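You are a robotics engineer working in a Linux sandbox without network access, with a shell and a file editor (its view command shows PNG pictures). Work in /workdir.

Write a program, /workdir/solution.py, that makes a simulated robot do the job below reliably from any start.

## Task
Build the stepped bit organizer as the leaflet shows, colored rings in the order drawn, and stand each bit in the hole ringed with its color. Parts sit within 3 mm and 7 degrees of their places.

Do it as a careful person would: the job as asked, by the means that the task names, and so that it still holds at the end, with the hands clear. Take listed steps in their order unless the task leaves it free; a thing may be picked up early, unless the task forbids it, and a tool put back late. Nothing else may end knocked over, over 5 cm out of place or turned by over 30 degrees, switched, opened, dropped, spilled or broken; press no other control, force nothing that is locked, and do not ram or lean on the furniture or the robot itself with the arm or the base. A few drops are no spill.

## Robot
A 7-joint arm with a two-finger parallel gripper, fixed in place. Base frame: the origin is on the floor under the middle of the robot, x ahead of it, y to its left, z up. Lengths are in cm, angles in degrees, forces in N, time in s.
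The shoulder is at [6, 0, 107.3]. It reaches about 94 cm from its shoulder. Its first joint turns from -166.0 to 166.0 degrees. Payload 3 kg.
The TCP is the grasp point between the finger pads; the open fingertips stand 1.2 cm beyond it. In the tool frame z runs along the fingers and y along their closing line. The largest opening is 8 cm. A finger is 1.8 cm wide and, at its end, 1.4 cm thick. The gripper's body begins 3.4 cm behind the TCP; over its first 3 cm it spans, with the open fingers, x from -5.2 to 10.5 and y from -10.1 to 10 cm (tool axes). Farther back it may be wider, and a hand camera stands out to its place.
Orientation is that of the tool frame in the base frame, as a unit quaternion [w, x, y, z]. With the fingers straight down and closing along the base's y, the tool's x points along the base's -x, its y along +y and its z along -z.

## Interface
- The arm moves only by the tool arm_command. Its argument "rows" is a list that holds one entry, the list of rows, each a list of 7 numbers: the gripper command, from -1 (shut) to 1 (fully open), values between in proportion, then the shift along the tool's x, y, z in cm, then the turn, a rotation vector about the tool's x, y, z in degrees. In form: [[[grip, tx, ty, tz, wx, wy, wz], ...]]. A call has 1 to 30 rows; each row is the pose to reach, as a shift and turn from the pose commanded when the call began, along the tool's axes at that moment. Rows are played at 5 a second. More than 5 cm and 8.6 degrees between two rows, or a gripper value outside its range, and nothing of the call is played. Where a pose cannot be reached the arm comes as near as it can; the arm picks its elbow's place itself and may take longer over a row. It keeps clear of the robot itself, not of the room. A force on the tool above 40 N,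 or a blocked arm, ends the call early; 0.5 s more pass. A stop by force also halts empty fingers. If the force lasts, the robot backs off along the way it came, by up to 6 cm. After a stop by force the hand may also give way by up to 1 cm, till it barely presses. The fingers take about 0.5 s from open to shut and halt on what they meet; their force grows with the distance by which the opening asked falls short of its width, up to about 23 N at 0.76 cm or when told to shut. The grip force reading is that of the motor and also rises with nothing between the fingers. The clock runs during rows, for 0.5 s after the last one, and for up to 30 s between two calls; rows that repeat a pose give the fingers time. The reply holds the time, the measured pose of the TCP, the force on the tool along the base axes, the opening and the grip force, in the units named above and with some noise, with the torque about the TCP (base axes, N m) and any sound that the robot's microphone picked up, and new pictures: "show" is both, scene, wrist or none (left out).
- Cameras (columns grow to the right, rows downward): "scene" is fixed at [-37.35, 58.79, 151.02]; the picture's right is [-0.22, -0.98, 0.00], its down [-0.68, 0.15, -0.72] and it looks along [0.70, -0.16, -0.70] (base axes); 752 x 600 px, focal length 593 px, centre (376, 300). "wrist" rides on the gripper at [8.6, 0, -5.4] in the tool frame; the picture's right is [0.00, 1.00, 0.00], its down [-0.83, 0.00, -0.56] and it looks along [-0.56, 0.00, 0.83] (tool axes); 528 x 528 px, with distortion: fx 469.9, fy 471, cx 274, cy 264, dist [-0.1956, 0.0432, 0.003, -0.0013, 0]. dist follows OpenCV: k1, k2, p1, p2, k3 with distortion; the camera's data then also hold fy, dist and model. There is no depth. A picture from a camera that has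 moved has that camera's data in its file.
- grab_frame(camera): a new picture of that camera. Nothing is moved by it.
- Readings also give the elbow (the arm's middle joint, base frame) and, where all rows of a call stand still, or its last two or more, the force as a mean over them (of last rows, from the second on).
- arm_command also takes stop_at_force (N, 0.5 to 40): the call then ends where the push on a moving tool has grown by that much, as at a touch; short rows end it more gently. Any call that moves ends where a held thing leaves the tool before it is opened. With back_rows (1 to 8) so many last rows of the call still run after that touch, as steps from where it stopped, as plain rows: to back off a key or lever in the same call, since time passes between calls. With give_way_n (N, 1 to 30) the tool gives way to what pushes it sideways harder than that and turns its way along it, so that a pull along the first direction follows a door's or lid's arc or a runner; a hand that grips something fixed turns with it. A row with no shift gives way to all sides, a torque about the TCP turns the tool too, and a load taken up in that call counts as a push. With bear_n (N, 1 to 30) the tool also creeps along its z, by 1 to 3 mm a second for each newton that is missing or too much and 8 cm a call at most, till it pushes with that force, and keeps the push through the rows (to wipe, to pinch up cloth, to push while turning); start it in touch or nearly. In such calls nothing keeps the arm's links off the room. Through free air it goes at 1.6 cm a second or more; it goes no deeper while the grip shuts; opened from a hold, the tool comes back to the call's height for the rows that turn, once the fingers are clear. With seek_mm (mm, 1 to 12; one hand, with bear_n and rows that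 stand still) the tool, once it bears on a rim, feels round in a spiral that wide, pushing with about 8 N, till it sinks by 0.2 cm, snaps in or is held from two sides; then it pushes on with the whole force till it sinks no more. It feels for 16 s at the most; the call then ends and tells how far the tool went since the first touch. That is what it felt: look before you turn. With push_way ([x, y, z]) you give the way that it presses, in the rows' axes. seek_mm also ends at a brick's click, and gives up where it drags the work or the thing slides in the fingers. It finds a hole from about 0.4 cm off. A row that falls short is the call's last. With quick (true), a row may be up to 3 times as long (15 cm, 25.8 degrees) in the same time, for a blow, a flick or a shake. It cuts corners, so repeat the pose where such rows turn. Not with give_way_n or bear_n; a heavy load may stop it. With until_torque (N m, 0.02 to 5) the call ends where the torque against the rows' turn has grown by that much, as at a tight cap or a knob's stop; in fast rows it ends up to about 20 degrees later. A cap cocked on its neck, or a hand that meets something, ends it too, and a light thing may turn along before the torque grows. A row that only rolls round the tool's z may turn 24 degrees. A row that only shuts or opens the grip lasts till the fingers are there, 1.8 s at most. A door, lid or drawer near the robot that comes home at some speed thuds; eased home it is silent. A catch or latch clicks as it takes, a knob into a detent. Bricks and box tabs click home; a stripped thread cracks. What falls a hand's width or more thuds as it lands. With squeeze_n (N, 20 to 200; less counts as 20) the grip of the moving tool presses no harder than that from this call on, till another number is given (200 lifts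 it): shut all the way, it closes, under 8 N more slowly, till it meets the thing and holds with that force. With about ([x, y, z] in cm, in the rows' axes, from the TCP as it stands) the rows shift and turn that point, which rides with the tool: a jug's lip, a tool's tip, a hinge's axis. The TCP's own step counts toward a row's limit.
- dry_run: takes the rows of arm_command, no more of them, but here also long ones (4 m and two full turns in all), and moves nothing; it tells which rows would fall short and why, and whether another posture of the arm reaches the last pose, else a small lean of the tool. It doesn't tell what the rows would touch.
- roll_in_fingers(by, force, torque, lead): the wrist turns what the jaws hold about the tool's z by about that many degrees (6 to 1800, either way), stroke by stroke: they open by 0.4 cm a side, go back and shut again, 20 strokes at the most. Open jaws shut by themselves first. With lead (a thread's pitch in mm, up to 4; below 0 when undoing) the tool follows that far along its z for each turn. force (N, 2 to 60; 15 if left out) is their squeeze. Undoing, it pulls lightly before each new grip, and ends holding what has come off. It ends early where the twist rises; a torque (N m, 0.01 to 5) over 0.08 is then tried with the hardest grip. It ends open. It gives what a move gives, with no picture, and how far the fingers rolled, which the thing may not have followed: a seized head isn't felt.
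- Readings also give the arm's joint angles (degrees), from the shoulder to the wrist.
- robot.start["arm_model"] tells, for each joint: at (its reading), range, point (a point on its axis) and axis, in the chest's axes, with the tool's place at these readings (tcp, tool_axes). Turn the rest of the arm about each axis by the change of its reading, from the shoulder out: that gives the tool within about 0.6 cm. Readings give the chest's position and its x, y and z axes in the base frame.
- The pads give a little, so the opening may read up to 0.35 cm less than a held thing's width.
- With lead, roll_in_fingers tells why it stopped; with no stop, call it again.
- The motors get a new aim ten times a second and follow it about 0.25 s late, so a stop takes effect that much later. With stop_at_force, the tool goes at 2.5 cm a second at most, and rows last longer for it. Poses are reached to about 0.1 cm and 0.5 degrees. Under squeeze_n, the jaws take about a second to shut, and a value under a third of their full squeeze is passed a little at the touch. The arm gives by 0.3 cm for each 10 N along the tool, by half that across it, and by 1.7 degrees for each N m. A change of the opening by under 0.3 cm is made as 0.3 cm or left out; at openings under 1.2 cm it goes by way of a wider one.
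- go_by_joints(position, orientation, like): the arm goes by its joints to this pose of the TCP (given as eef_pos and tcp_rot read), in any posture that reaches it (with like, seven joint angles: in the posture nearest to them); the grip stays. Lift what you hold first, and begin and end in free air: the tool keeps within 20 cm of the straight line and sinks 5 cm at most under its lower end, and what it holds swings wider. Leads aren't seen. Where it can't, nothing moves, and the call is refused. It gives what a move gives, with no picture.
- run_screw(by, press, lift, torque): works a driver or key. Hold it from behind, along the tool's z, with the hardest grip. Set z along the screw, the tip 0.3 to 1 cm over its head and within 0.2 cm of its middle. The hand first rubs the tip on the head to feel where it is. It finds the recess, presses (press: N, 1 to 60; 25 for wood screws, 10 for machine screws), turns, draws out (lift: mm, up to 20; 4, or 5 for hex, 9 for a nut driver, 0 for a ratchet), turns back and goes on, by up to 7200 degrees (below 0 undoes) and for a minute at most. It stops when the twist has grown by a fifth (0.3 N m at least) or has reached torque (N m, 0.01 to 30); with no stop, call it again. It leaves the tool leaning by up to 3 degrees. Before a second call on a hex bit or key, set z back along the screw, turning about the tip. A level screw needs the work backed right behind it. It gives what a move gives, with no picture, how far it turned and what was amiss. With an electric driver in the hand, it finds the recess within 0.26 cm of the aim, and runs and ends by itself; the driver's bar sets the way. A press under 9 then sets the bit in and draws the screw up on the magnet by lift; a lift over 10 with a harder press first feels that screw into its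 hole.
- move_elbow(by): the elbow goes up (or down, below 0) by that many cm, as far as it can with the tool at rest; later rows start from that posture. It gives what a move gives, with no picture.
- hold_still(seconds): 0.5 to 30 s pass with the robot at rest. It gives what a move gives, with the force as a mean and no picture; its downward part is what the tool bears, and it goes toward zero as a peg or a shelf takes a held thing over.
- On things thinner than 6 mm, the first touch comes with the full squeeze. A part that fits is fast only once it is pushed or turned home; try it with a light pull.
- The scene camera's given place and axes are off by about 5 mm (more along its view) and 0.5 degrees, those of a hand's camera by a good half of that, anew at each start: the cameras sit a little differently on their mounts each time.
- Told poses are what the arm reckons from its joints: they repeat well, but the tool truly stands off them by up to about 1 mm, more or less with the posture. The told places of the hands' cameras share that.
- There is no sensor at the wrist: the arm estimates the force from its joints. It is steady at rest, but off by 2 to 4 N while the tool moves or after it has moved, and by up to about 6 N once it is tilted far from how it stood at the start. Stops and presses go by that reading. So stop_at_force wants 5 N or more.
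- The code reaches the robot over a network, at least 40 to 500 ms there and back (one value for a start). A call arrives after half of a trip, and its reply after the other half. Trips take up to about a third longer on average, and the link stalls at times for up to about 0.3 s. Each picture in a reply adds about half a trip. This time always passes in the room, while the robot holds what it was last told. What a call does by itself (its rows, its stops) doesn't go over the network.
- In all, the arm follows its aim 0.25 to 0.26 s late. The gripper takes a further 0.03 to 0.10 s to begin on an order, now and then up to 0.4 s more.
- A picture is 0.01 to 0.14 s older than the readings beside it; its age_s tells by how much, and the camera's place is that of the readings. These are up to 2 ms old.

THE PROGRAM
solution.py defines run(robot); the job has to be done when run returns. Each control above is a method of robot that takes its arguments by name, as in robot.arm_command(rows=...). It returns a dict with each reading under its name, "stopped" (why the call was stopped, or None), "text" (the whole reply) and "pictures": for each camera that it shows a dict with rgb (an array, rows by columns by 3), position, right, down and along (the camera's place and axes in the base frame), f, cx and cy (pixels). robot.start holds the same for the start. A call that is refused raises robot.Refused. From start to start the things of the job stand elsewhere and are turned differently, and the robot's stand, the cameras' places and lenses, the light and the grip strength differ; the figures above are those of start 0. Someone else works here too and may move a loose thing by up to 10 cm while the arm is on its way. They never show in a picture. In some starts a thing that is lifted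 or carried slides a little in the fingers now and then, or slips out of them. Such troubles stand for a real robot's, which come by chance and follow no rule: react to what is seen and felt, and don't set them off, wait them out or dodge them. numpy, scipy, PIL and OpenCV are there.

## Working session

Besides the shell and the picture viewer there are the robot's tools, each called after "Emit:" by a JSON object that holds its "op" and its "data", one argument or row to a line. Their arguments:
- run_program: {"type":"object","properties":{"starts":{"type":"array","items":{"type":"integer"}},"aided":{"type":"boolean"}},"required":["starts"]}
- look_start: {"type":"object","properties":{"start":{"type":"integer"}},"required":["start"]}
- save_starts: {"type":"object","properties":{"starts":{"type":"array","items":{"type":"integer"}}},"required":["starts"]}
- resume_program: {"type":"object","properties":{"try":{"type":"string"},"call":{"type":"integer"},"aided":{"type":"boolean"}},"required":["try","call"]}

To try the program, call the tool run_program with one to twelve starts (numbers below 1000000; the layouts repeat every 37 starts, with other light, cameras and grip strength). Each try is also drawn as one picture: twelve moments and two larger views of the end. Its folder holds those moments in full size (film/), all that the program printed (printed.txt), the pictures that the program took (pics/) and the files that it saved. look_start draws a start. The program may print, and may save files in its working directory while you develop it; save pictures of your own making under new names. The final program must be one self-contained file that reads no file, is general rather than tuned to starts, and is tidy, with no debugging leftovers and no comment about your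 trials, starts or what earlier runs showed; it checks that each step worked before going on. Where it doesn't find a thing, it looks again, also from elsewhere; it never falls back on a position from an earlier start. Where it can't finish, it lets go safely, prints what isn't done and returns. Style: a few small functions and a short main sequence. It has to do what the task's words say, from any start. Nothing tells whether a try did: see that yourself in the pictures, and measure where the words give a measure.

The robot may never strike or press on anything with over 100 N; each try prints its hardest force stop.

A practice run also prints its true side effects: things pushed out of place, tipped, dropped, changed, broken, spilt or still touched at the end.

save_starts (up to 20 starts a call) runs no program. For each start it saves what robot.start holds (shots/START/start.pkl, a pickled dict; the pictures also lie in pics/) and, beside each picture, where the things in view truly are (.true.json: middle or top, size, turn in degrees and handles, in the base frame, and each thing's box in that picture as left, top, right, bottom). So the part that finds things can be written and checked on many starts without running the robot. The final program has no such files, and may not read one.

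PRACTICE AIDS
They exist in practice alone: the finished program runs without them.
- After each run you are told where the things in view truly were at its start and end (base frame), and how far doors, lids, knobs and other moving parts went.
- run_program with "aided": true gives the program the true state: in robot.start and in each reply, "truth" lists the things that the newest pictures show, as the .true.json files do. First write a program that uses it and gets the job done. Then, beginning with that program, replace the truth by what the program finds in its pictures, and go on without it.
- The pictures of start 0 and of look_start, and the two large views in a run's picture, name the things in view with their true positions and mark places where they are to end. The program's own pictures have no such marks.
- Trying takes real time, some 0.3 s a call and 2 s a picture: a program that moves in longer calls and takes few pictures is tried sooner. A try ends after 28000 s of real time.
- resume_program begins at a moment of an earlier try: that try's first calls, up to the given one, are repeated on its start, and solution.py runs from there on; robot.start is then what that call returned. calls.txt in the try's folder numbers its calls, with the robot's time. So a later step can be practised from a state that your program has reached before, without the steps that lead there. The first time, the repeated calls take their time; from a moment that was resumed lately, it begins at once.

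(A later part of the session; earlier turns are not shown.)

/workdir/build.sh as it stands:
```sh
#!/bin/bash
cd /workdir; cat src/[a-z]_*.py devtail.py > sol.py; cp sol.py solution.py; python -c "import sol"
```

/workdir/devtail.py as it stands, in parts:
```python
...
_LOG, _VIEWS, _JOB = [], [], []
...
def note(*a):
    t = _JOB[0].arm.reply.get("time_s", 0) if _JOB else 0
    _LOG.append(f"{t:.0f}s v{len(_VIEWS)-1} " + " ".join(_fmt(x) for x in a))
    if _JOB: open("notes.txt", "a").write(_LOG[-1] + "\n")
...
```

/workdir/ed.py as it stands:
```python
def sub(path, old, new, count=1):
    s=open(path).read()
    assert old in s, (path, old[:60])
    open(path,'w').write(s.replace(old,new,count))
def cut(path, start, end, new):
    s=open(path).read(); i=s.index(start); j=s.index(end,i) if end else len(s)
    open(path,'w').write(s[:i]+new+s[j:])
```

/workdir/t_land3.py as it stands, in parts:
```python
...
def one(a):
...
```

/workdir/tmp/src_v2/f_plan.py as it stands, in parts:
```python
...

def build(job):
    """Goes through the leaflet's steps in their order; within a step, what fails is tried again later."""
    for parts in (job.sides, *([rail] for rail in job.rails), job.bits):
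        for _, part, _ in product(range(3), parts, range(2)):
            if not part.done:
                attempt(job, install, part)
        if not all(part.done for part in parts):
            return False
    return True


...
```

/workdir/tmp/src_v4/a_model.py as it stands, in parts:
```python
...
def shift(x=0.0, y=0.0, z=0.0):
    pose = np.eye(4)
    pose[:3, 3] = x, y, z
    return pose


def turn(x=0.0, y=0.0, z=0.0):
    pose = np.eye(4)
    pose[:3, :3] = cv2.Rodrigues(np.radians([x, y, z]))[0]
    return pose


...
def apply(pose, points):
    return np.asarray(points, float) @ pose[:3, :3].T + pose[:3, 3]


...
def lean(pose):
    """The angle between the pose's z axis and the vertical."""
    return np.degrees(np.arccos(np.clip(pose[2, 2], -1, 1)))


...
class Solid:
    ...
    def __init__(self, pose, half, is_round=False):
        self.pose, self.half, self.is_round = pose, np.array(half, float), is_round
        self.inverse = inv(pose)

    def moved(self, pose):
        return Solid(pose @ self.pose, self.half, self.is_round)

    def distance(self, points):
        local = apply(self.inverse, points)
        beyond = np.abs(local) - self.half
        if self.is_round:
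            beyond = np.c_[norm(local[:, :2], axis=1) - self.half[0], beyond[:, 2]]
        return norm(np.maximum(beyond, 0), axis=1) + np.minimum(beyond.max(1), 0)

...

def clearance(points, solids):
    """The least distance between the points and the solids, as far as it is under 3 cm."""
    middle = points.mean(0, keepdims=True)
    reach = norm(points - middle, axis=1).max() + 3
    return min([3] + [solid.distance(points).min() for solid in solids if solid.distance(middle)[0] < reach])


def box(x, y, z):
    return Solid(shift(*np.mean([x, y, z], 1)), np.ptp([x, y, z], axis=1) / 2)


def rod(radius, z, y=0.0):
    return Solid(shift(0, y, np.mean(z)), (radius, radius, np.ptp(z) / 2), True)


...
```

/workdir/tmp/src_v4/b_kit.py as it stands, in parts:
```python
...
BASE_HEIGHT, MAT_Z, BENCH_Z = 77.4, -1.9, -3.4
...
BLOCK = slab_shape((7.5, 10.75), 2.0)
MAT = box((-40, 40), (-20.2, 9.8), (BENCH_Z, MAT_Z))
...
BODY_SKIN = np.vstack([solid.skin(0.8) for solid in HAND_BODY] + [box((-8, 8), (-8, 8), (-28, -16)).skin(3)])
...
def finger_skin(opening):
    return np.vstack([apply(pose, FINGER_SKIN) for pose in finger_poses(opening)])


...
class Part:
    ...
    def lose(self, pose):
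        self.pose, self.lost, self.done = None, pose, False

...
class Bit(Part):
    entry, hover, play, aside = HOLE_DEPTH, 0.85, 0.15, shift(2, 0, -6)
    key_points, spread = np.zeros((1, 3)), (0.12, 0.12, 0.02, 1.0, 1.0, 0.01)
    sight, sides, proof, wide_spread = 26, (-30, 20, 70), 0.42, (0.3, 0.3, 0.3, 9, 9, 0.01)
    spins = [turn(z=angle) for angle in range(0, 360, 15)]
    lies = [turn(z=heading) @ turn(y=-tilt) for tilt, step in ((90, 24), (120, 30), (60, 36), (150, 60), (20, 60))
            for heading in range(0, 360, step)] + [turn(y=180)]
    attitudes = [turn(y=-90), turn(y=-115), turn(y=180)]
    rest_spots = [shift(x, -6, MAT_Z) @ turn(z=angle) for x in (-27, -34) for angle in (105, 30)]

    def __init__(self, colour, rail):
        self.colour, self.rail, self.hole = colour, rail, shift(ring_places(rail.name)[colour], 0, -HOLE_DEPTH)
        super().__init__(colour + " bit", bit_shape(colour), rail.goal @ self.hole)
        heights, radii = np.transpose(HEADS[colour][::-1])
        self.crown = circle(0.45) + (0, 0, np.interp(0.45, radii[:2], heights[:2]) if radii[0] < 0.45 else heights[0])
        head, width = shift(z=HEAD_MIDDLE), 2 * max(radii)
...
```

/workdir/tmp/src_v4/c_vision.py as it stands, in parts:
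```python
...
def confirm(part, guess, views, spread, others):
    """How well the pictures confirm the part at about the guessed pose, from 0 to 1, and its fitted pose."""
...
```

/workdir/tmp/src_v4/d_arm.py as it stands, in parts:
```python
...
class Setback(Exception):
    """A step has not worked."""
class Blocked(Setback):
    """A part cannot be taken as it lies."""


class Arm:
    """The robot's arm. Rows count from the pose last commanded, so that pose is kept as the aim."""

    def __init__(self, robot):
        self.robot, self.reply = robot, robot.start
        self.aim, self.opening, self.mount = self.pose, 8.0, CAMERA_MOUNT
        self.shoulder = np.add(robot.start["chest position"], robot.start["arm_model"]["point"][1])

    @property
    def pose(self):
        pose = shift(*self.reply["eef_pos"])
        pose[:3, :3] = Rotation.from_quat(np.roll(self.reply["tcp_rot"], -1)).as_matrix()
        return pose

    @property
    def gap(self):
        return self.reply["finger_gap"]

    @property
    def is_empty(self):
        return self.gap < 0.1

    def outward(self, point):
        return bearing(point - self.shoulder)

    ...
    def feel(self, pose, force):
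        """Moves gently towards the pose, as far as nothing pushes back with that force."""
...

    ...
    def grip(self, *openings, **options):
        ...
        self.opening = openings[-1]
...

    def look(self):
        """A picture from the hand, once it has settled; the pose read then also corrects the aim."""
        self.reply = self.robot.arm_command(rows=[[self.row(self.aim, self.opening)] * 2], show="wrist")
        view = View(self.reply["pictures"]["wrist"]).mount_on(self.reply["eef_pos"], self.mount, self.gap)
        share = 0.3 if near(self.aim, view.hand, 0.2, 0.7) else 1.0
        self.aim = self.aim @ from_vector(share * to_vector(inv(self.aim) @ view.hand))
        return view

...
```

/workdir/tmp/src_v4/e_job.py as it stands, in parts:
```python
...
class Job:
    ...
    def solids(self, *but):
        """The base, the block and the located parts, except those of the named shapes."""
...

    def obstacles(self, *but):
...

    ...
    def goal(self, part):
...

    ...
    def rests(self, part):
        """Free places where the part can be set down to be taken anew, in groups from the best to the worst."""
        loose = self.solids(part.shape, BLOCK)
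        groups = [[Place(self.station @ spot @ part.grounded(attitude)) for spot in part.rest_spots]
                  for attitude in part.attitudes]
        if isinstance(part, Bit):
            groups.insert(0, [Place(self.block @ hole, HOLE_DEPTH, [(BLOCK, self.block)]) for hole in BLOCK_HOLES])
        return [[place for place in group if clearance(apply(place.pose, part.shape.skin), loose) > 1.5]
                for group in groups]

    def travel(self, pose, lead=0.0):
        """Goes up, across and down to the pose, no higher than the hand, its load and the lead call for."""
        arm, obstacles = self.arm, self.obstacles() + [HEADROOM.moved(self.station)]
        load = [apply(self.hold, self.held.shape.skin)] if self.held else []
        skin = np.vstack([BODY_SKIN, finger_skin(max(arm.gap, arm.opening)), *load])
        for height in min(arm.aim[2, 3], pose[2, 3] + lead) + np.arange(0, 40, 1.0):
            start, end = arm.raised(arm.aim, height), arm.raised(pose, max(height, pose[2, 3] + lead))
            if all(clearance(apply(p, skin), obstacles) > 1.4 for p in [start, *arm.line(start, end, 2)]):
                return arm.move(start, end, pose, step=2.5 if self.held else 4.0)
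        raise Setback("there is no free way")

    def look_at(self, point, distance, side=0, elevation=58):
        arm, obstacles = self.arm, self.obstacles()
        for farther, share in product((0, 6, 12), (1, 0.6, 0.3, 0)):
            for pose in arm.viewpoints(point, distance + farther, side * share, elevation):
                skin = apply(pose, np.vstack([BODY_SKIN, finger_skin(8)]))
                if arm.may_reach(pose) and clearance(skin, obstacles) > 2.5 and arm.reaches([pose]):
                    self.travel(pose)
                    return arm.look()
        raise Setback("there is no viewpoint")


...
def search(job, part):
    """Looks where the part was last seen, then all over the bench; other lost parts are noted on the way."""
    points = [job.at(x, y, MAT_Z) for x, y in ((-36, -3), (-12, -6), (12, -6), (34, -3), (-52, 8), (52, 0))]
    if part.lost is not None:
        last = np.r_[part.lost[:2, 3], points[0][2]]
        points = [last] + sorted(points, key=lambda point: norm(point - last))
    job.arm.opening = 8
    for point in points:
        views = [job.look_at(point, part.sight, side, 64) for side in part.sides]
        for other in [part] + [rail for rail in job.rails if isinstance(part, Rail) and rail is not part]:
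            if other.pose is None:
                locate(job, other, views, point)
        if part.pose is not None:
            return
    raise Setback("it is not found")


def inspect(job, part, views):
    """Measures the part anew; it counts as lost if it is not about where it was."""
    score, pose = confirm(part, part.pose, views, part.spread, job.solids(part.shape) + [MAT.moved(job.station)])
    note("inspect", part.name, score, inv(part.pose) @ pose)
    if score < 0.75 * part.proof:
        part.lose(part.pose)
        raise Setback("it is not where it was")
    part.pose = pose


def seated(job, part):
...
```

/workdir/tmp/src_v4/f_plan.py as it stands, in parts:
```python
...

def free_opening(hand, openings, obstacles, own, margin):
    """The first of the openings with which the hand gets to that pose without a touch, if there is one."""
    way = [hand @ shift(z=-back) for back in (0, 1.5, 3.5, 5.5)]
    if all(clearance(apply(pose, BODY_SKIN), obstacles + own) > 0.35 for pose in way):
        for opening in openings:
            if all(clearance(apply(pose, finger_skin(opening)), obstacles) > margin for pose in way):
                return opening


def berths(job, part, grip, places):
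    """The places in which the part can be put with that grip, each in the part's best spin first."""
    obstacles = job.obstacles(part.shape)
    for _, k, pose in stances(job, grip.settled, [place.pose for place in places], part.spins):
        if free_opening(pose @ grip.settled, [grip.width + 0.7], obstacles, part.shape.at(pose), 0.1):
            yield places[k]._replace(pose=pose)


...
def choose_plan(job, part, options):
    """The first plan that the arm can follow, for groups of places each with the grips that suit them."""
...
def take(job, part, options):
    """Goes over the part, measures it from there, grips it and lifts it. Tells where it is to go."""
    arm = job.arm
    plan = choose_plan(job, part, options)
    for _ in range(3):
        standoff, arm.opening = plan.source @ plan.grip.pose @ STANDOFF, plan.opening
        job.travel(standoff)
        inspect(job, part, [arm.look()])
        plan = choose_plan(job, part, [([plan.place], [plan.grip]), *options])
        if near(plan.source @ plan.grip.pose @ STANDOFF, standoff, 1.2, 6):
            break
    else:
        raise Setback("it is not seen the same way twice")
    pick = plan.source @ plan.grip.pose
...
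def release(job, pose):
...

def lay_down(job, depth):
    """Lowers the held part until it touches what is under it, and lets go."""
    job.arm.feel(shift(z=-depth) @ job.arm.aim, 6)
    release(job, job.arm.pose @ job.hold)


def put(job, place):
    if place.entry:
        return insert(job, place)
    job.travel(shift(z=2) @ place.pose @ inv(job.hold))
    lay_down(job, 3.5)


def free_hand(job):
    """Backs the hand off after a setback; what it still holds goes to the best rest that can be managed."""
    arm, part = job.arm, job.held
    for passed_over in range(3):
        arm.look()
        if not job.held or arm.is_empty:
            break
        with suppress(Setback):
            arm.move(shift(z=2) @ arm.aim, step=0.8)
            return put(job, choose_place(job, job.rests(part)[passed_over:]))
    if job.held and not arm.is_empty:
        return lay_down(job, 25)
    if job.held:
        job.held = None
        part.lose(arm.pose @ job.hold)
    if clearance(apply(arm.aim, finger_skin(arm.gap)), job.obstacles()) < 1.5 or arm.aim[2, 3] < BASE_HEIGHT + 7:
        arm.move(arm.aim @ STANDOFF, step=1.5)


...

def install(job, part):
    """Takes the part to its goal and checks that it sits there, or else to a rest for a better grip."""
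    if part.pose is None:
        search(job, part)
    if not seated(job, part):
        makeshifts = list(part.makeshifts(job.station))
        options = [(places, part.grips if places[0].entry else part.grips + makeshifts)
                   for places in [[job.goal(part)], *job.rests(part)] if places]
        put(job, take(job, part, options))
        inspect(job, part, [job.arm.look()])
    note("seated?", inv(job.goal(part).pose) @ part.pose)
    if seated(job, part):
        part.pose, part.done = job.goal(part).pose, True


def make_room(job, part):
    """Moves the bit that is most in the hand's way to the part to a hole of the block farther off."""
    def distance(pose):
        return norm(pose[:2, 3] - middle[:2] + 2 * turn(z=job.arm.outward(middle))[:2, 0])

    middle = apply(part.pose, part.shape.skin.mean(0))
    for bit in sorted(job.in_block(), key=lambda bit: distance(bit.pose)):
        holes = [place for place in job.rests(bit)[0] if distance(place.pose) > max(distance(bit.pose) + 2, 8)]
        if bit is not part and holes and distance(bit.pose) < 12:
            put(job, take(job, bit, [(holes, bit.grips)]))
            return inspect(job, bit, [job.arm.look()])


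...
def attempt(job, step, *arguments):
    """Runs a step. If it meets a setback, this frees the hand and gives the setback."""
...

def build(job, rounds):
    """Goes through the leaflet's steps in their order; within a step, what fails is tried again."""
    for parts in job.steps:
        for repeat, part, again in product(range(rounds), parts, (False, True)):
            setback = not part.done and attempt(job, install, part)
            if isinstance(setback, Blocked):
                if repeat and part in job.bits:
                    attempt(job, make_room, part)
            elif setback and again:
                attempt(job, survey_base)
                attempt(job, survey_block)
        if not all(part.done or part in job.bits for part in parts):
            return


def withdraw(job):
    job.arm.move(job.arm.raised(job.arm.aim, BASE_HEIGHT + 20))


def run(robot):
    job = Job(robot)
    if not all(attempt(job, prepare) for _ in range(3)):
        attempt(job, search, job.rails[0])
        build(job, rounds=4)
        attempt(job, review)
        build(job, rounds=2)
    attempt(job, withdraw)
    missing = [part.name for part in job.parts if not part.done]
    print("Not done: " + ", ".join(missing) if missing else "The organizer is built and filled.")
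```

```bash
cd /workdir && python - <<'E'
from ed import *
A,B,C,D,E_,F=['src/'+n for n in ('a_model.py','b_kit.py','c_vision.py','d_arm.py','e_job.py','f_plan.py')]
sub(A,'''        self.inverse = inv(pose)

''','''        self.inverse = inv(pose)
        extent = np.abs(pose[:3, :3]) @ self.half
        self.bounds = np.r_[pose[:3, 3] + extent, extent - pose[:3, 3]]

''')
cut(A,'def clearance(points, solids):','def box(x, y, z):','''def clearance(points, solids):
    return min(solid.distance(points).min() for solid in solids)


def is_clear(points, solids, margin):
    """Whether all the points keep that distance from the solids."""
    overlaps = np.array([solid.bounds for solid in solids]) + np.r_[-points.min(0), points.max(0)] + margin
    for k in np.flatnonzero((overlaps > 0).all(1)):
        if (solids[k].distance(points[points[:, 2] < solids[k].bounds[2] + margin]) < margin).any():
            return False
    return True


''')
sub(E_,'''        loose = self.solids(part.shape, BLOCK)
''','''        loose = self.solids(part.shape, BLOCK)
        loose += [rod(4, (-20, 5)).moved(shift(*other.lost[:3, 3])) for other in self.parts
                  if other.pose is None and other.lost is not None and other is not part]
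''')
sub(E_,'if clearance(apply(place.pose, part.shape.skin), loose) > 1.5]','if is_clear(apply(place.pose, part.shape.skin), loose, 1.5)]')
sub(E_,'all(clearance(apply(p, skin), obstacles) > 1.4 for p in','all(is_clear(apply(p, skin), obstacles, 1.4) for p in')
sub(E_,'clearance(skin, obstacles) > 2.5 and','is_clear(skin, obstacles, 2.5) and')
cut(F,'def free_opening(','def berths(','''def free_opening(hand, openings, obstacles, own, margin):
    """The first of the openings with which the hand gets to that pose without a touch, if there is one."""
    way = [hand @ shift(z=-back) for back in (0, 1.5, 3.5, 5.5)]
    for opening in openings:
        if all(is_clear(apply(pose, finger_skin(opening)), obstacles, margin) for pose in way):
            return opening if all(is_clear(apply(pose, BODY_SKIN), obstacles + own, 0.35) for pose in way) else None


''')
sub(F,"if clearance(apply(arm.aim, finger_skin(arm.gap)), job.obstacles()) < 1.5 or arm.aim[2, 3] < BASE_HEIGHT + 7:","if arm.aim[2, 3] < BASE_HEIGHT + 7 or not is_clear(apply(arm.aim, finger_skin(arm.gap)), job.obstacles(), 1.5):")
sub(B,'attitudes = [turn(y=-90), turn(y=-115), turn(y=180)]','attitudes = [turn(y=-tilt) for tilt in (90, 102, 115, 180)]')
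E
./build.sh; cat t_land.py; time python t_land3.py
```

```text
from dbg import *
import re,ast
def cases(run):
    L=views(run); S=L[-1]['station']; out=[]; loc=None
    for l in open(run+'/notes.txt'):
        if ' locate ' in l: loc=l
        if ' CASE ' in l:
            k=int(l.split()[1][1:]); name=l.split()[3]; t=ast.literal_eval(l[l.index('['):])
            m=re.search(r'\[(.*)\]',loc); pose=None if not m else S@from_vector(np.array(m[1].split(),float))
            out.append((k,name,t[0] if t else None,pose,float(loc.split()[5])))
    return L,S,out
if __name__=='__main__':
  for run in sorted(glob.glob('runs/024_*')):
    L,S,C=cases(run)
    for k,name,t,pose,score in C:
        length=HEADS[name][-1][0]
        tr=apply(inv(S),t['centre']).round(1) if t else None
        err=None if pose is None or not t else round(norm(apply(pose,(0,0,length/2))-t['centre']),1)
        print(run[-2:],k,name,tr,t and t['tilt'],'|',score,err,None if pose is None else (round(lean(pose)),round(bearing((inv(S)@pose)[:,2]))))
12 white [-2.2 -0.8  7.9] 180,23 | M c-1.0 o3.4/2.0 tilt30 ->-32,102 13s | F c7.4 o3.4/2.0 tilt18 ->-6,0 0s
12 yellow [17.5  6.1 -0.7] 92,-138 | M c1.6 o3.9/2.5 tilt30 ->-28,90 1s | F c7.4 o3.8/2.4 tilt30 ->0,0 0s
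12 brown [28.8  3.5  0.8] 91,-141 | M c-1.1 o6.4/5.0 tilt0 ->-25,90 1s | F c8.8 o2.9/1.5 tilt18 ->-8,0 0s
12 red [25.4 -1.   1.2] 91,-166 | M c-2.3 o3.6/2.2 tilt0 ->-28,90 1s | F c7.4 o3.6/2.2 tilt24 ->3,0 0s
12 purple [17.  -4.6  0.4] 180,55 | M c-0.9 o3.0/2.2 tilt30 ->-32,102 5s | F c7.4 o3.6/2.2 tilt18 ->8,0 0s
12 blue [ 8.8 -6.9  1.3] 85,-154 | M c0.3 o5.0/3.6 tilt15 ->-25,90 1s | F c8.2 o3.3/1.9 tilt24 ->4,0 0s
12 grey [18.1 -9.3 -1.1] 92,-154 | M c-1.4 o5.6/4.8 tilt15 ->-25,90 1s | F c8.8 o3.0/1.6 tilt24 ->9,0 0s
14 white [16.   2.5 -0.9] 91,-120 | M c0.3 o4.2/2.8 tilt15 ->-28,90 1s | F c8.2 o3.4/2.0 tilt18 ->-6,0 0s
14 black [18.2 -3.8 -1.3] 92,135 | M c1.5 o4.1/2.7 tilt15 ->-25,90 0s | F c9.3 o2.7/1.3 tilt18 ->-3,0 0s
14 red [21.6 -1.9 -0.8] 92,-113 | M c0.1 o5.2/3.8 tilt0 ->-25,90 1s | F c7.4 o3.6/2.2 tilt18 ->3,0 0s
14 purple [16.4 -6.   0.4] 179,69 | M c1.4 o3.6/2.2 tilt30 ->-32,115 8s | F c7.4 o3.6/2.2 tilt18 ->8,0 0s
14 pink [16.5 -2.6 -1.1] 93,-130 | M c0.7 o4.3/2.9 tilt0 ->-28,90 1s | F c8.8 o3.0/1.6 tilt24 ->-9,0 0s
14 green [18.8 -9.3 -1.3] 89,-173 | M c-0.6 o2.9/1.5 tilt0 ->-25,90 1s | F c9.3 o2.7/1.3 tilt18 ->-4,0 0s
14 orange [21.   4.2 -1.2] 94,-74 | M c2.2 o6.8/5.4 tilt0 ->-25,90 1s | F c8.8 o2.8/1.4 tilt18 ->-0,0 0s
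14 grey [18.8 -4.1 -1.1] 94,138 | M c-2.3 o3.0/1.6 tilt15 ->-25,90 0s | F c8.8 o3.0/1.6 tilt18 ->9,0 0s
17 white [21.4 -0.6  0.4] 179,-174 | M c-1.3 o3.4/2.0 tilt0 ->-27,180 4s | M c-1.0 o3.4/2.0 tilt30 ->-32,102 12s | F c7.4 o3.4/2.0 tilt18 ->-6,0 0s
17 yellow [26.5  0.5  2.3] 180,77 | M c0.3 o3.8/2.4 tilt30 ->-32,102 4s | F c7.4 o3.8/2.4 tilt24 ->0,0 0s
17 brown [33.3 -4.8  0.8] 92,102 | M c-2.3 o2.9/1.5 tilt0 ->-25,90 0s | F c8.8 o2.9/1.5 tilt18 ->-8,0 0s
17 black [10.1 -7.   3.8] 89,122 | M c-2.4 o2.8/1.4 tilt0 ->-25,90 0s | F c9.3 o2.7/1.3 tilt18 ->-3,0 0s
17 red [25.1 -1.1  1.2] 92,155 | M c-1.9 o3.7/2.3 tilt0 ->-25,90 0s | F c7.4 o3.6/2.2 tilt18 ->3,0 0s
17 purple [20.1 -2.7 -0.8] 90,109 | M c-1.4 o6.0/4.6 tilt0 ->-25,90 0s | F c7.4 o3.6/2.2 tilt18 ->8,0 0s
17 pink [15.6 -3.9 -1.1] 90,87 | M c-1.3 o6.9/5.5 tilt15 ->-28,90 0s | F c8.8 o3.0/1.6 tilt24 ->-9,0 0s
17 green [18.8 -4.6 -1.3] 90,-46 | F c9.3 o2.1/1.3 tilt18 ->-4,0 0s
17 orange [19.8  2.5 -1.3] 87,-174 | M c-2.0 o2.9/1.5 tilt15 ->-25,90 1s | F c8.8 o2.8/1.4 tilt18 ->0,0 0s
17 grey [17.8 -5.4 -1.3] 86,19 | F c8.2 o3.0/1.6 tilt20 ->9,0 0s
19 yellow [32.8  4.9  1.3] 89,10 | M c-1.9 o3.9/2.5 tilt15 ->-25,90 0s | F c7.4 o3.8/2.4 tilt30 ->0,0 0s
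19 red [20.3 -0.1  0.3] 179,138 | M c-1.2 o3.0/2.2 tilt15 ->-28,115 5s | F c7.4 o3.6/2.2 tilt24 ->3,0 0s
19 purple [19.1 -4.6  0.1] 150,179 | M c-1.2 o3.6/2.2 tilt0 ->-28,102 5s | F c7.4 o3.6/2.2 tilt24 ->8,0 0s
19 pink [16.7 -8.9 -1.1] 89,54 | M c-1.0 o6.9/5.5 tilt0 ->-28,90 1s | F c8.8 o3.0/1.6 tilt24 ->-9,0 0s
19 green [ 21.8 -13.9  -1.3] 90,114 | M c-1.1 o6.6/5.2 tilt0 ->-25,90 0s | F c9.3 o2.7/1.3 tilt18 ->-4,0 0s
19 blue [-0.9 -7.1  1. ] 95,-15 | M c1.2 o5.7/4.3 tilt30 ->-28,90 1s | F c8.2 o3.3/1.9 tilt24 ->4,0 0s
19 grey [17.3 -7.4 -0.5] 121,43 | M c-0.2 o3.0/1.6 tilt30 ->-25,90 1s | F c8.8 o3.0/1.6 tilt18 ->9,0 0s
t5 teal [18.7 -2.  -1.3] 88,177 | M c-2.4 o2.8/1.4 tilt15 ->-28,90 0s | F c9.3 o2.7/1.3 tilt24 ->6,0 0s
t5 black [19.9 -6.1 -1.5] 86,-155 | M c-0.4 o2.9/1.5 tilt0 ->-28,90 1s | F c9.3 o2.7/1.3 tilt24 ->-3,0 0s
t5 purple [19.7  0.4  0.4] 178,-122 | M c-0.8 o3.6/2.2 tilt15 ->-32,115 5s | F c7.4 o3.6/2.2 tilt18 ->8,0 0s
t5 pink [16.9 -0.4 -0.6] 118,-132 | M c-0.0 o3.3/1.9 tilt15 ->-28,102 2s | F c8.8 o3.0/1.6 tilt24 ->-9,0 0s
t5 green [22.5 -9.9  0.4] 133,179 | M c-1.1 o2.7/1.3 tilt15 ->-25,90 0s | F c9.3 o2.7/1.3 tilt18 ->-4,0 0s
t5 orange [16.   0.8 -0.6] 112,-115 | M c4.1 o3.7/2.3 tilt30 ->-28,102 2s | F c8.8 o2.8/1.4 tilt18 ->-0,0 0s
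t5 blue [  0.  -18.9  -1.7] 62,131 | M c-2.1 o3.3/1.9 tilt15 ->-25,90 1s | F c8.2 o3.3/1.9 tilt24 ->4,0 0s
t5 grey [15.4 -5.5 -1.1] 93,56 | M c0.0 o6.1/4.7 tilt15 ->-28,90 1s | F c8.8 o3.0/1.6 tilt24 ->9,0 0s
real	0m44.574s
user	1m27.729s
sys	0m0.215s
```

```bash
cd /workdir && python - <<'E'
from ed import *
A,B,C,D,E_,F=['src/'+n for n in ('a_model.py','b_kit.py','c_vision.py','d_arm.py','e_job.py','f_plan.py')]
sub(E_,'''    score, pose = confirm(part, part.pose, views, part.spread, job.solids(part.shape) + [MAT.moved(job.station)])
''','''    spread = np.r_[norm(part.pose[:3, :3].T * part.spread[:3], axis=1), part.spread[3:]]
    score, pose = confirm(part, part.pose, views, spread, job.solids(part.shape) + [MAT.moved(job.station)])
''')
sub(E_,'''        if part.pose is not None:
            return
    raise Setback("it is not found")''','''        if part.pose is not None:
            return
    raise Blocked("it is not found")''')
sub(D,'"""A part cannot be taken as it lies."""','"""A part is not found, or cannot be taken as it lies."""')
cut(F,'def lay_down(','def put(','''def lay_down(job, depth):
    """Lowers the held part until it touches what is under it, and lets go; it may then tip or roll."""
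    part = job.held
    job.arm.feel(shift(z=-depth) @ job.arm.aim, 6)
    release(job, job.arm.pose @ job.hold)
    part.lose(part.pose)


''')
cut(F,'def install(','def make_room(','''def install(job, part):
    """Takes the part to its goal and checks that it sits there, or else to a rest for a better grip."""
    if part.pose is None:
        search(job, part)
    if not seated(job, part):
        stands = isinstance(part, Bit) and lean(part.pose) < 5
        makeshifts = [] if stands else list(part.makeshifts(job.station))
        options = [(places, part.grips if places[0].entry else part.grips + makeshifts)
                   for places in [[job.goal(part)], *job.rests(part)] if places]
        put(job, take(job, part, options))
        if part.pose is None:
            return
        inspect(job, part, [job.arm.look()])
    note("seated?", inv(job.goal(part).pose) @ part.pose)
    if seated(job, part):
        part.pose, part.done = job.goal(part).pose, True


''')
sub(F,'''            return inspect(job, bit, [job.arm.look()])
''','''            return
    raise Blocked("no bit can be moved out of its way")
''')
cut(F,'def build(','def withdraw(','''def complete(job, part, insist):
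    """Tries the part again and again, unless it proves out of reach and no room can be made for the hand."""
    for count in range(6):
        setback = not part.done and attempt(job, install, part)
        if isinstance(setback, Blocked):
            if not insist or part.pose is None or attempt(job, make_room, part):
                return
        elif setback and count % 2:
            attempt(job, survey_base)
            attempt(job, survey_block)


def build(job):
    """Goes through the leaflet's steps in their order; within a step, what is left over is tried again."""
    for parts in job.steps:
        for insist, part in product((False, True), parts):
            complete(job, part, insist)
        if not all(part.done or part in job.bits for part in parts):
            return


''')
sub(F,'''        build(job, rounds=4)
        attempt(job, review)
        build(job, rounds=2)
''','''        build(job)
        attempt(job, review)
        build(job)
''')
sub('devtail.py','''    _LOG.append(f"{t:.0f}s''','''    if a and a[0] in ("take", "SETBACK") and _JOB: a = (*a, "J", np.round(_JOB[0].arm.reply["joint angles"]).astype(int))
    _LOG.append(f"{t:.0f}s''')
E
./build.sh; grep -h "SETBACK" runs/025_start29/notes.txt | cut -c1-170 | head -70
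```

```text
256s v45 SETBACK install yellow bit dropped on purpose [  17.43    4.83   13.16 -127.13  126.83    1.24]
308s v50 SETBACK install yellow bit it is not where it was [  18.94    4.15    4.65  -19.64 -149.03   -5.28]
481s v67 SETBACK install yellow bit it is not where it was [-28.02  -2.27   3.48 112.09 -85.51  51.71]
571s v77 SETBACK install yellow bit it is not where it was [-27.94  -2.21   3.36 111.5  -85.83  51.94]
638s v83 SETBACK install yellow bit it is not where it was [-27.94  -2.22   3.43 111.73 -86.2   51.52]
727s v93 SETBACK install yellow bit it is not where it was [-27.96  -2.26   3.38 111.41 -85.76  51.96]
795s v99 SETBACK install yellow bit it is not where it was [-27.91  -2.34   3.38 111.48 -85.91  51.47]
864s v111 SETBACK install black bit dropped on purpose [   6.58   -1.99   11.36  127.21 -127.24   -0.74]
917s v116 SETBACK install black bit stopped in row 20: the force on the tool passed its limit at 40 N (the readings are from after the stop); the commanded pose is now th
967s v125 SETBACK install red bit dropped on purpose [   7.69   -0.03   11.58  127.24 -127.27    0.8 ]
1070s v137 SETBACK install black bit it is not where it was [ -25.48  -11.49    6.99 -113.33   86.71   50.63]
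1118s v143 SETBACK install black bit it is not where it was [ -26.39   -8.72    5.96 -128.77  111.76   15.31]
1143s v148 SETBACK install red bit no grip reaches it [ 22.47 -20.81  17.78 -85.49 131.91  19.99]
1193s v149 SETBACK install red bit no grip reaches it [ 22.47 -20.81  17.77 -85.49 131.91  19.99]
1299s v155 SETBACK install black bit it is not where it was [ -26.44   -8.87    5.95 -127.11  111.63   17.39]
1357s v161 SETBACK install black bit it is not where it was [ -26.2    -8.9     6.09 -139.75   97.28   18.95]
1383s v166 SETBACK install red bit no grip reaches it [ 22.49 -20.87  17.8  -85.47 131.89  19.83]
1434s v167 SETBACK install red bit no grip reaches it [ 22.49 -20.87  17.8  -85.47 131.89  19.83]
1536s v173 SETBACK install black bit it is not where it was [ -26.37   -8.8     6.16 -127.37  111.76   16.19]
1591s v179 SETBACK install black bit it is not where it was [ -26.15   -8.84    5.95 -139.99   96.98   19.11]
1616s v184 SETBACK install red bit no grip reaches it [ 22.46 -20.83  17.71 -85.49 132.26  20.18]
1666s v185 SETBACK install red bit no grip reaches it [ 22.46 -20.83  17.71 -85.49 132.26  20.18]
1716s v186 SETBACK install pink bit no grip reaches it [ 22.46 -20.83  17.71 -85.49 132.26  20.18]
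1812s v187 SETBACK install pink bit no grip reaches it [ 22.46 -20.83  17.71 -85.49 132.26  20.18]
1909s v188 SETBACK install green bit no grip reaches it [ 22.46 -20.83  17.71 -85.49 132.26  20.18]
2005s v189 SETBACK install green bit no grip reaches it [ 22.46 -20.83  17.71 -85.49 132.26  20.18]
2101s v190 SETBACK install orange bit no grip reaches it [ 22.46 -20.83  17.71 -85.49 132.26  20.18]
2139s v191 SETBACK install orange bit no grip reaches it [ 22.46 -20.83  17.71 -85.49 132.26  20.18]
2176s v192 SETBACK install blue bit no grip reaches it [ 22.46 -20.83  17.71 -85.49 132.26  20.18]
2273s v193 SETBACK install blue bit no grip reaches it [ 22.46 -20.83  17.71 -85.49 132.26  20.18]
2371s v194 SETBACK install grey bit no grip reaches it [ 22.46 -20.83  17.71 -85.49 132.26  20.18]
2467s v195 SETBACK install grey bit no grip reaches it [ 22.46 -20.83  17.71 -85.49 132.26  20.18]
2563s v196 SETBACK install pink bit no grip reaches it [ 22.46 -20.83  17.71 -85.49 132.26  20.18]
2660s v197 SETBACK make_room pink bit no grip reaches it [ 22.46 -20.83  17.71 -85.49 132.26  20.18]
2664s v198 SETBACK install pink bit no grip reaches it [ 22.46 -20.83  17.71 -85.49 132.26  20.18]
2760s v199 SETBACK make_room pink bit no grip reaches it [ 22.46 -20.83  17.71 -85.49 132.26  20.18]
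2764s v200 SETBACK install green bit no grip reaches it [ 22.46 -20.83  17.71 -85.49 132.26  20.18]
2860s v201 SETBACK make_room green bit no grip reaches it [ 22.46 -20.83  17.71 -85.49 132.26  20.18]
2863s v202 SETBACK install green bit no grip reaches it [ 22.46 -20.83  17.71 -85.49 132.26  20.18]
2959s v203 SETBACK make_room green bit no grip reaches it [ 22.46 -20.83  17.71 -85.49 132.26  20.18]
2962s v204 SETBACK install orange bit no grip reaches it [ 22.46 -20.83  17.71 -85.49 132.26  20.18]
2999s v205 SETBACK make_room orange bit no grip reaches it [ 22.46 -20.83  17.71 -85.49 132.26  20.18]
3003s v206 SETBACK install orange bit no grip reaches it [ 22.46 -20.83  17.71 -85.49 132.26  20.18]
3040s v207 SETBACK make_room orange bit no grip reaches it [ 22.46 -20.83  17.71 -85.49 132.26  20.18]
3044s v208 SETBACK install blue bit no grip reaches it [ 22.46 -20.83  17.71 -85.49 132.26  20.18]
3141s v209 SETBACK make_room blue bit no grip reaches it [ 22.46 -20.83  17.71 -85.49 132.26  20.18]
3146s v210 SETBACK install blue bit no grip reaches it [ 22.46 -20.83  17.71 -85.49 132.26  20.18]
3243s v211 SETBACK make_room blue bit no grip reaches it [ 22.46 -20.83  17.71 -85.49 132.26  20.18]
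3249s v212 SETBACK install grey bit no grip reaches it [ 22.46 -20.83  17.71 -85.49 132.26  20.18]
3345s v213 SETBACK make_room grey bit no grip reaches it [ 22.46 -20.83  17.71 -85.49 132.26  20.18]
3351s v214 SETBACK install grey bit no grip reaches it [ 22.46 -20.83  17.71 -85.49 132.26  20.18]
3447s v215 SETBACK make_room grey bit no grip reaches it [ 22.46 -20.83  17.71 -85.49 132.26  20.18]
3452s v216 SETBACK install pink bit no grip reaches it [ 22.46 -20.83  17.71 -85.49 132.26  20.18]
3549s v217 SETBACK make_room pink bit no grip reaches it [ 22.46 -20.83  17.71 -85.49 132.26  20.18]
3552s v218 SETBACK install pink bit no grip reaches it [ 22.46 -20.83  17.71 -85.49 132.26  20.18]
3649s v219 SETBACK make_room pink bit no grip reaches it [ 22.46 -20.83  17.71 -85.49 132.26  20.18]
3653s v220 SETBACK install green bit no grip reaches it [ 22.46 -20.83  17.71 -85.49 132.26  20.18]
3749s v221 SETBACK make_room green bit no grip reaches it [ 22.46 -20.83  17.71 -85.49 132.26  20.18]
3752s v222 SETBACK install green bit no grip reaches it [ 22.46 -20.83  17.71 -85.49 132.26  20.18]
3848s v223 SETBACK make_room green bit no grip reaches it [ 22.46 -20.83  17.71 -85.49 132.26  20.18]
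3851s v224 SETBACK install orange bit no grip reaches it [ 22.46 -20.83  17.71 -85.49 132.26  20.18]
3888s v225 SETBACK make_room orange bit no grip reaches it [ 22.46 -20.83  17.71 -85.49 132.26  20.18]
3892s v226 SETBACK install orange bit no grip reaches it [ 22.46 -20.83  17.71 -85.49 132.26  20.18]
3929s v227 SETBACK make_room orange bit no grip reaches it [ 22.46 -20.83  17.71 -85.49 132.26  20.18]
3932s v228 SETBACK install blue bit no grip reaches it [ 22.46 -20.83  17.71 -85.49 132.26  20.18]
4030s v229 SETBACK make_room blue bit no grip reaches it [ 22.46 -20.83  17.71 -85.49 132.26  20.18]
4036s v230 SETBACK install blue bit no grip reaches it [ 22.46 -20.83  17.71 -85.49 132.26  20.18]
4133s v231 SETBACK make_room blue bit no grip reaches it [ 22.46 -20.83  17.71 -85.49 132.26  20.18]
4139s v232 SETBACK install grey bit no grip reaches it [ 22.46 -20.83  17.71 -85.49 132.26  20.18]
4235s v233 SETBACK make_room grey bit no grip reaches it [ 22.46 -20.83  17.71 -85.49 132.26  20.18]
```

```bash
cd /workdir && python - <<'E'
from ed import *
sub('devtail.py','''np.round(_JOB[0].arm.reply["joint angles"]).astype(int))''','''np.round(_JOB[0].arm.reply["joint angles"]).astype(int), "sag", _JOB[0].arm.sag)''')
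D='src/d_arm.py'
sub(D,'''    def outward(self, point):''','''    @property
    def sag(self):
        """How far the elbow stands to the side of the upright plane through the shoulder and the wrist."""
        across = turn(z=self.outward(apply(self.pose, (0, 0, -20.7))))[:3, 1]
        return abs(across @ (self.reply["elbow"] - self.shoulder))

    def outward(self, point):''')
sub(D,'''    def look(self):''','''    def lift_elbow(self):
        """Over many moves the elbow creeps to one side, which costs reach."""
        if self.sag > 9:
            before = self.reply
            with suppress(self.robot.Refused):
                self.reply = self.robot.move_elbow(by=40)
            note("ELBOW", before["joint angles"], self.reply["joint angles"], self.sag, inv(self.aim) @ self.pose)

    def look(self):''')
sub('src/e_job.py','''        arm, obstacles = self.arm, self.obstacles()
        for farther''','''        arm, obstacles = self.arm, self.obstacles()
        arm.lift_elbow()
        for farther''')
sub('src/f_plan.py','''    arm = job.arm
    plan = choose_plan(job, part, options)
''','''    arm = job.arm
    arm.lift_elbow()
    plan = choose_plan(job, part, options)
''')
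E
./build.sh
```

```text
(no output)
```

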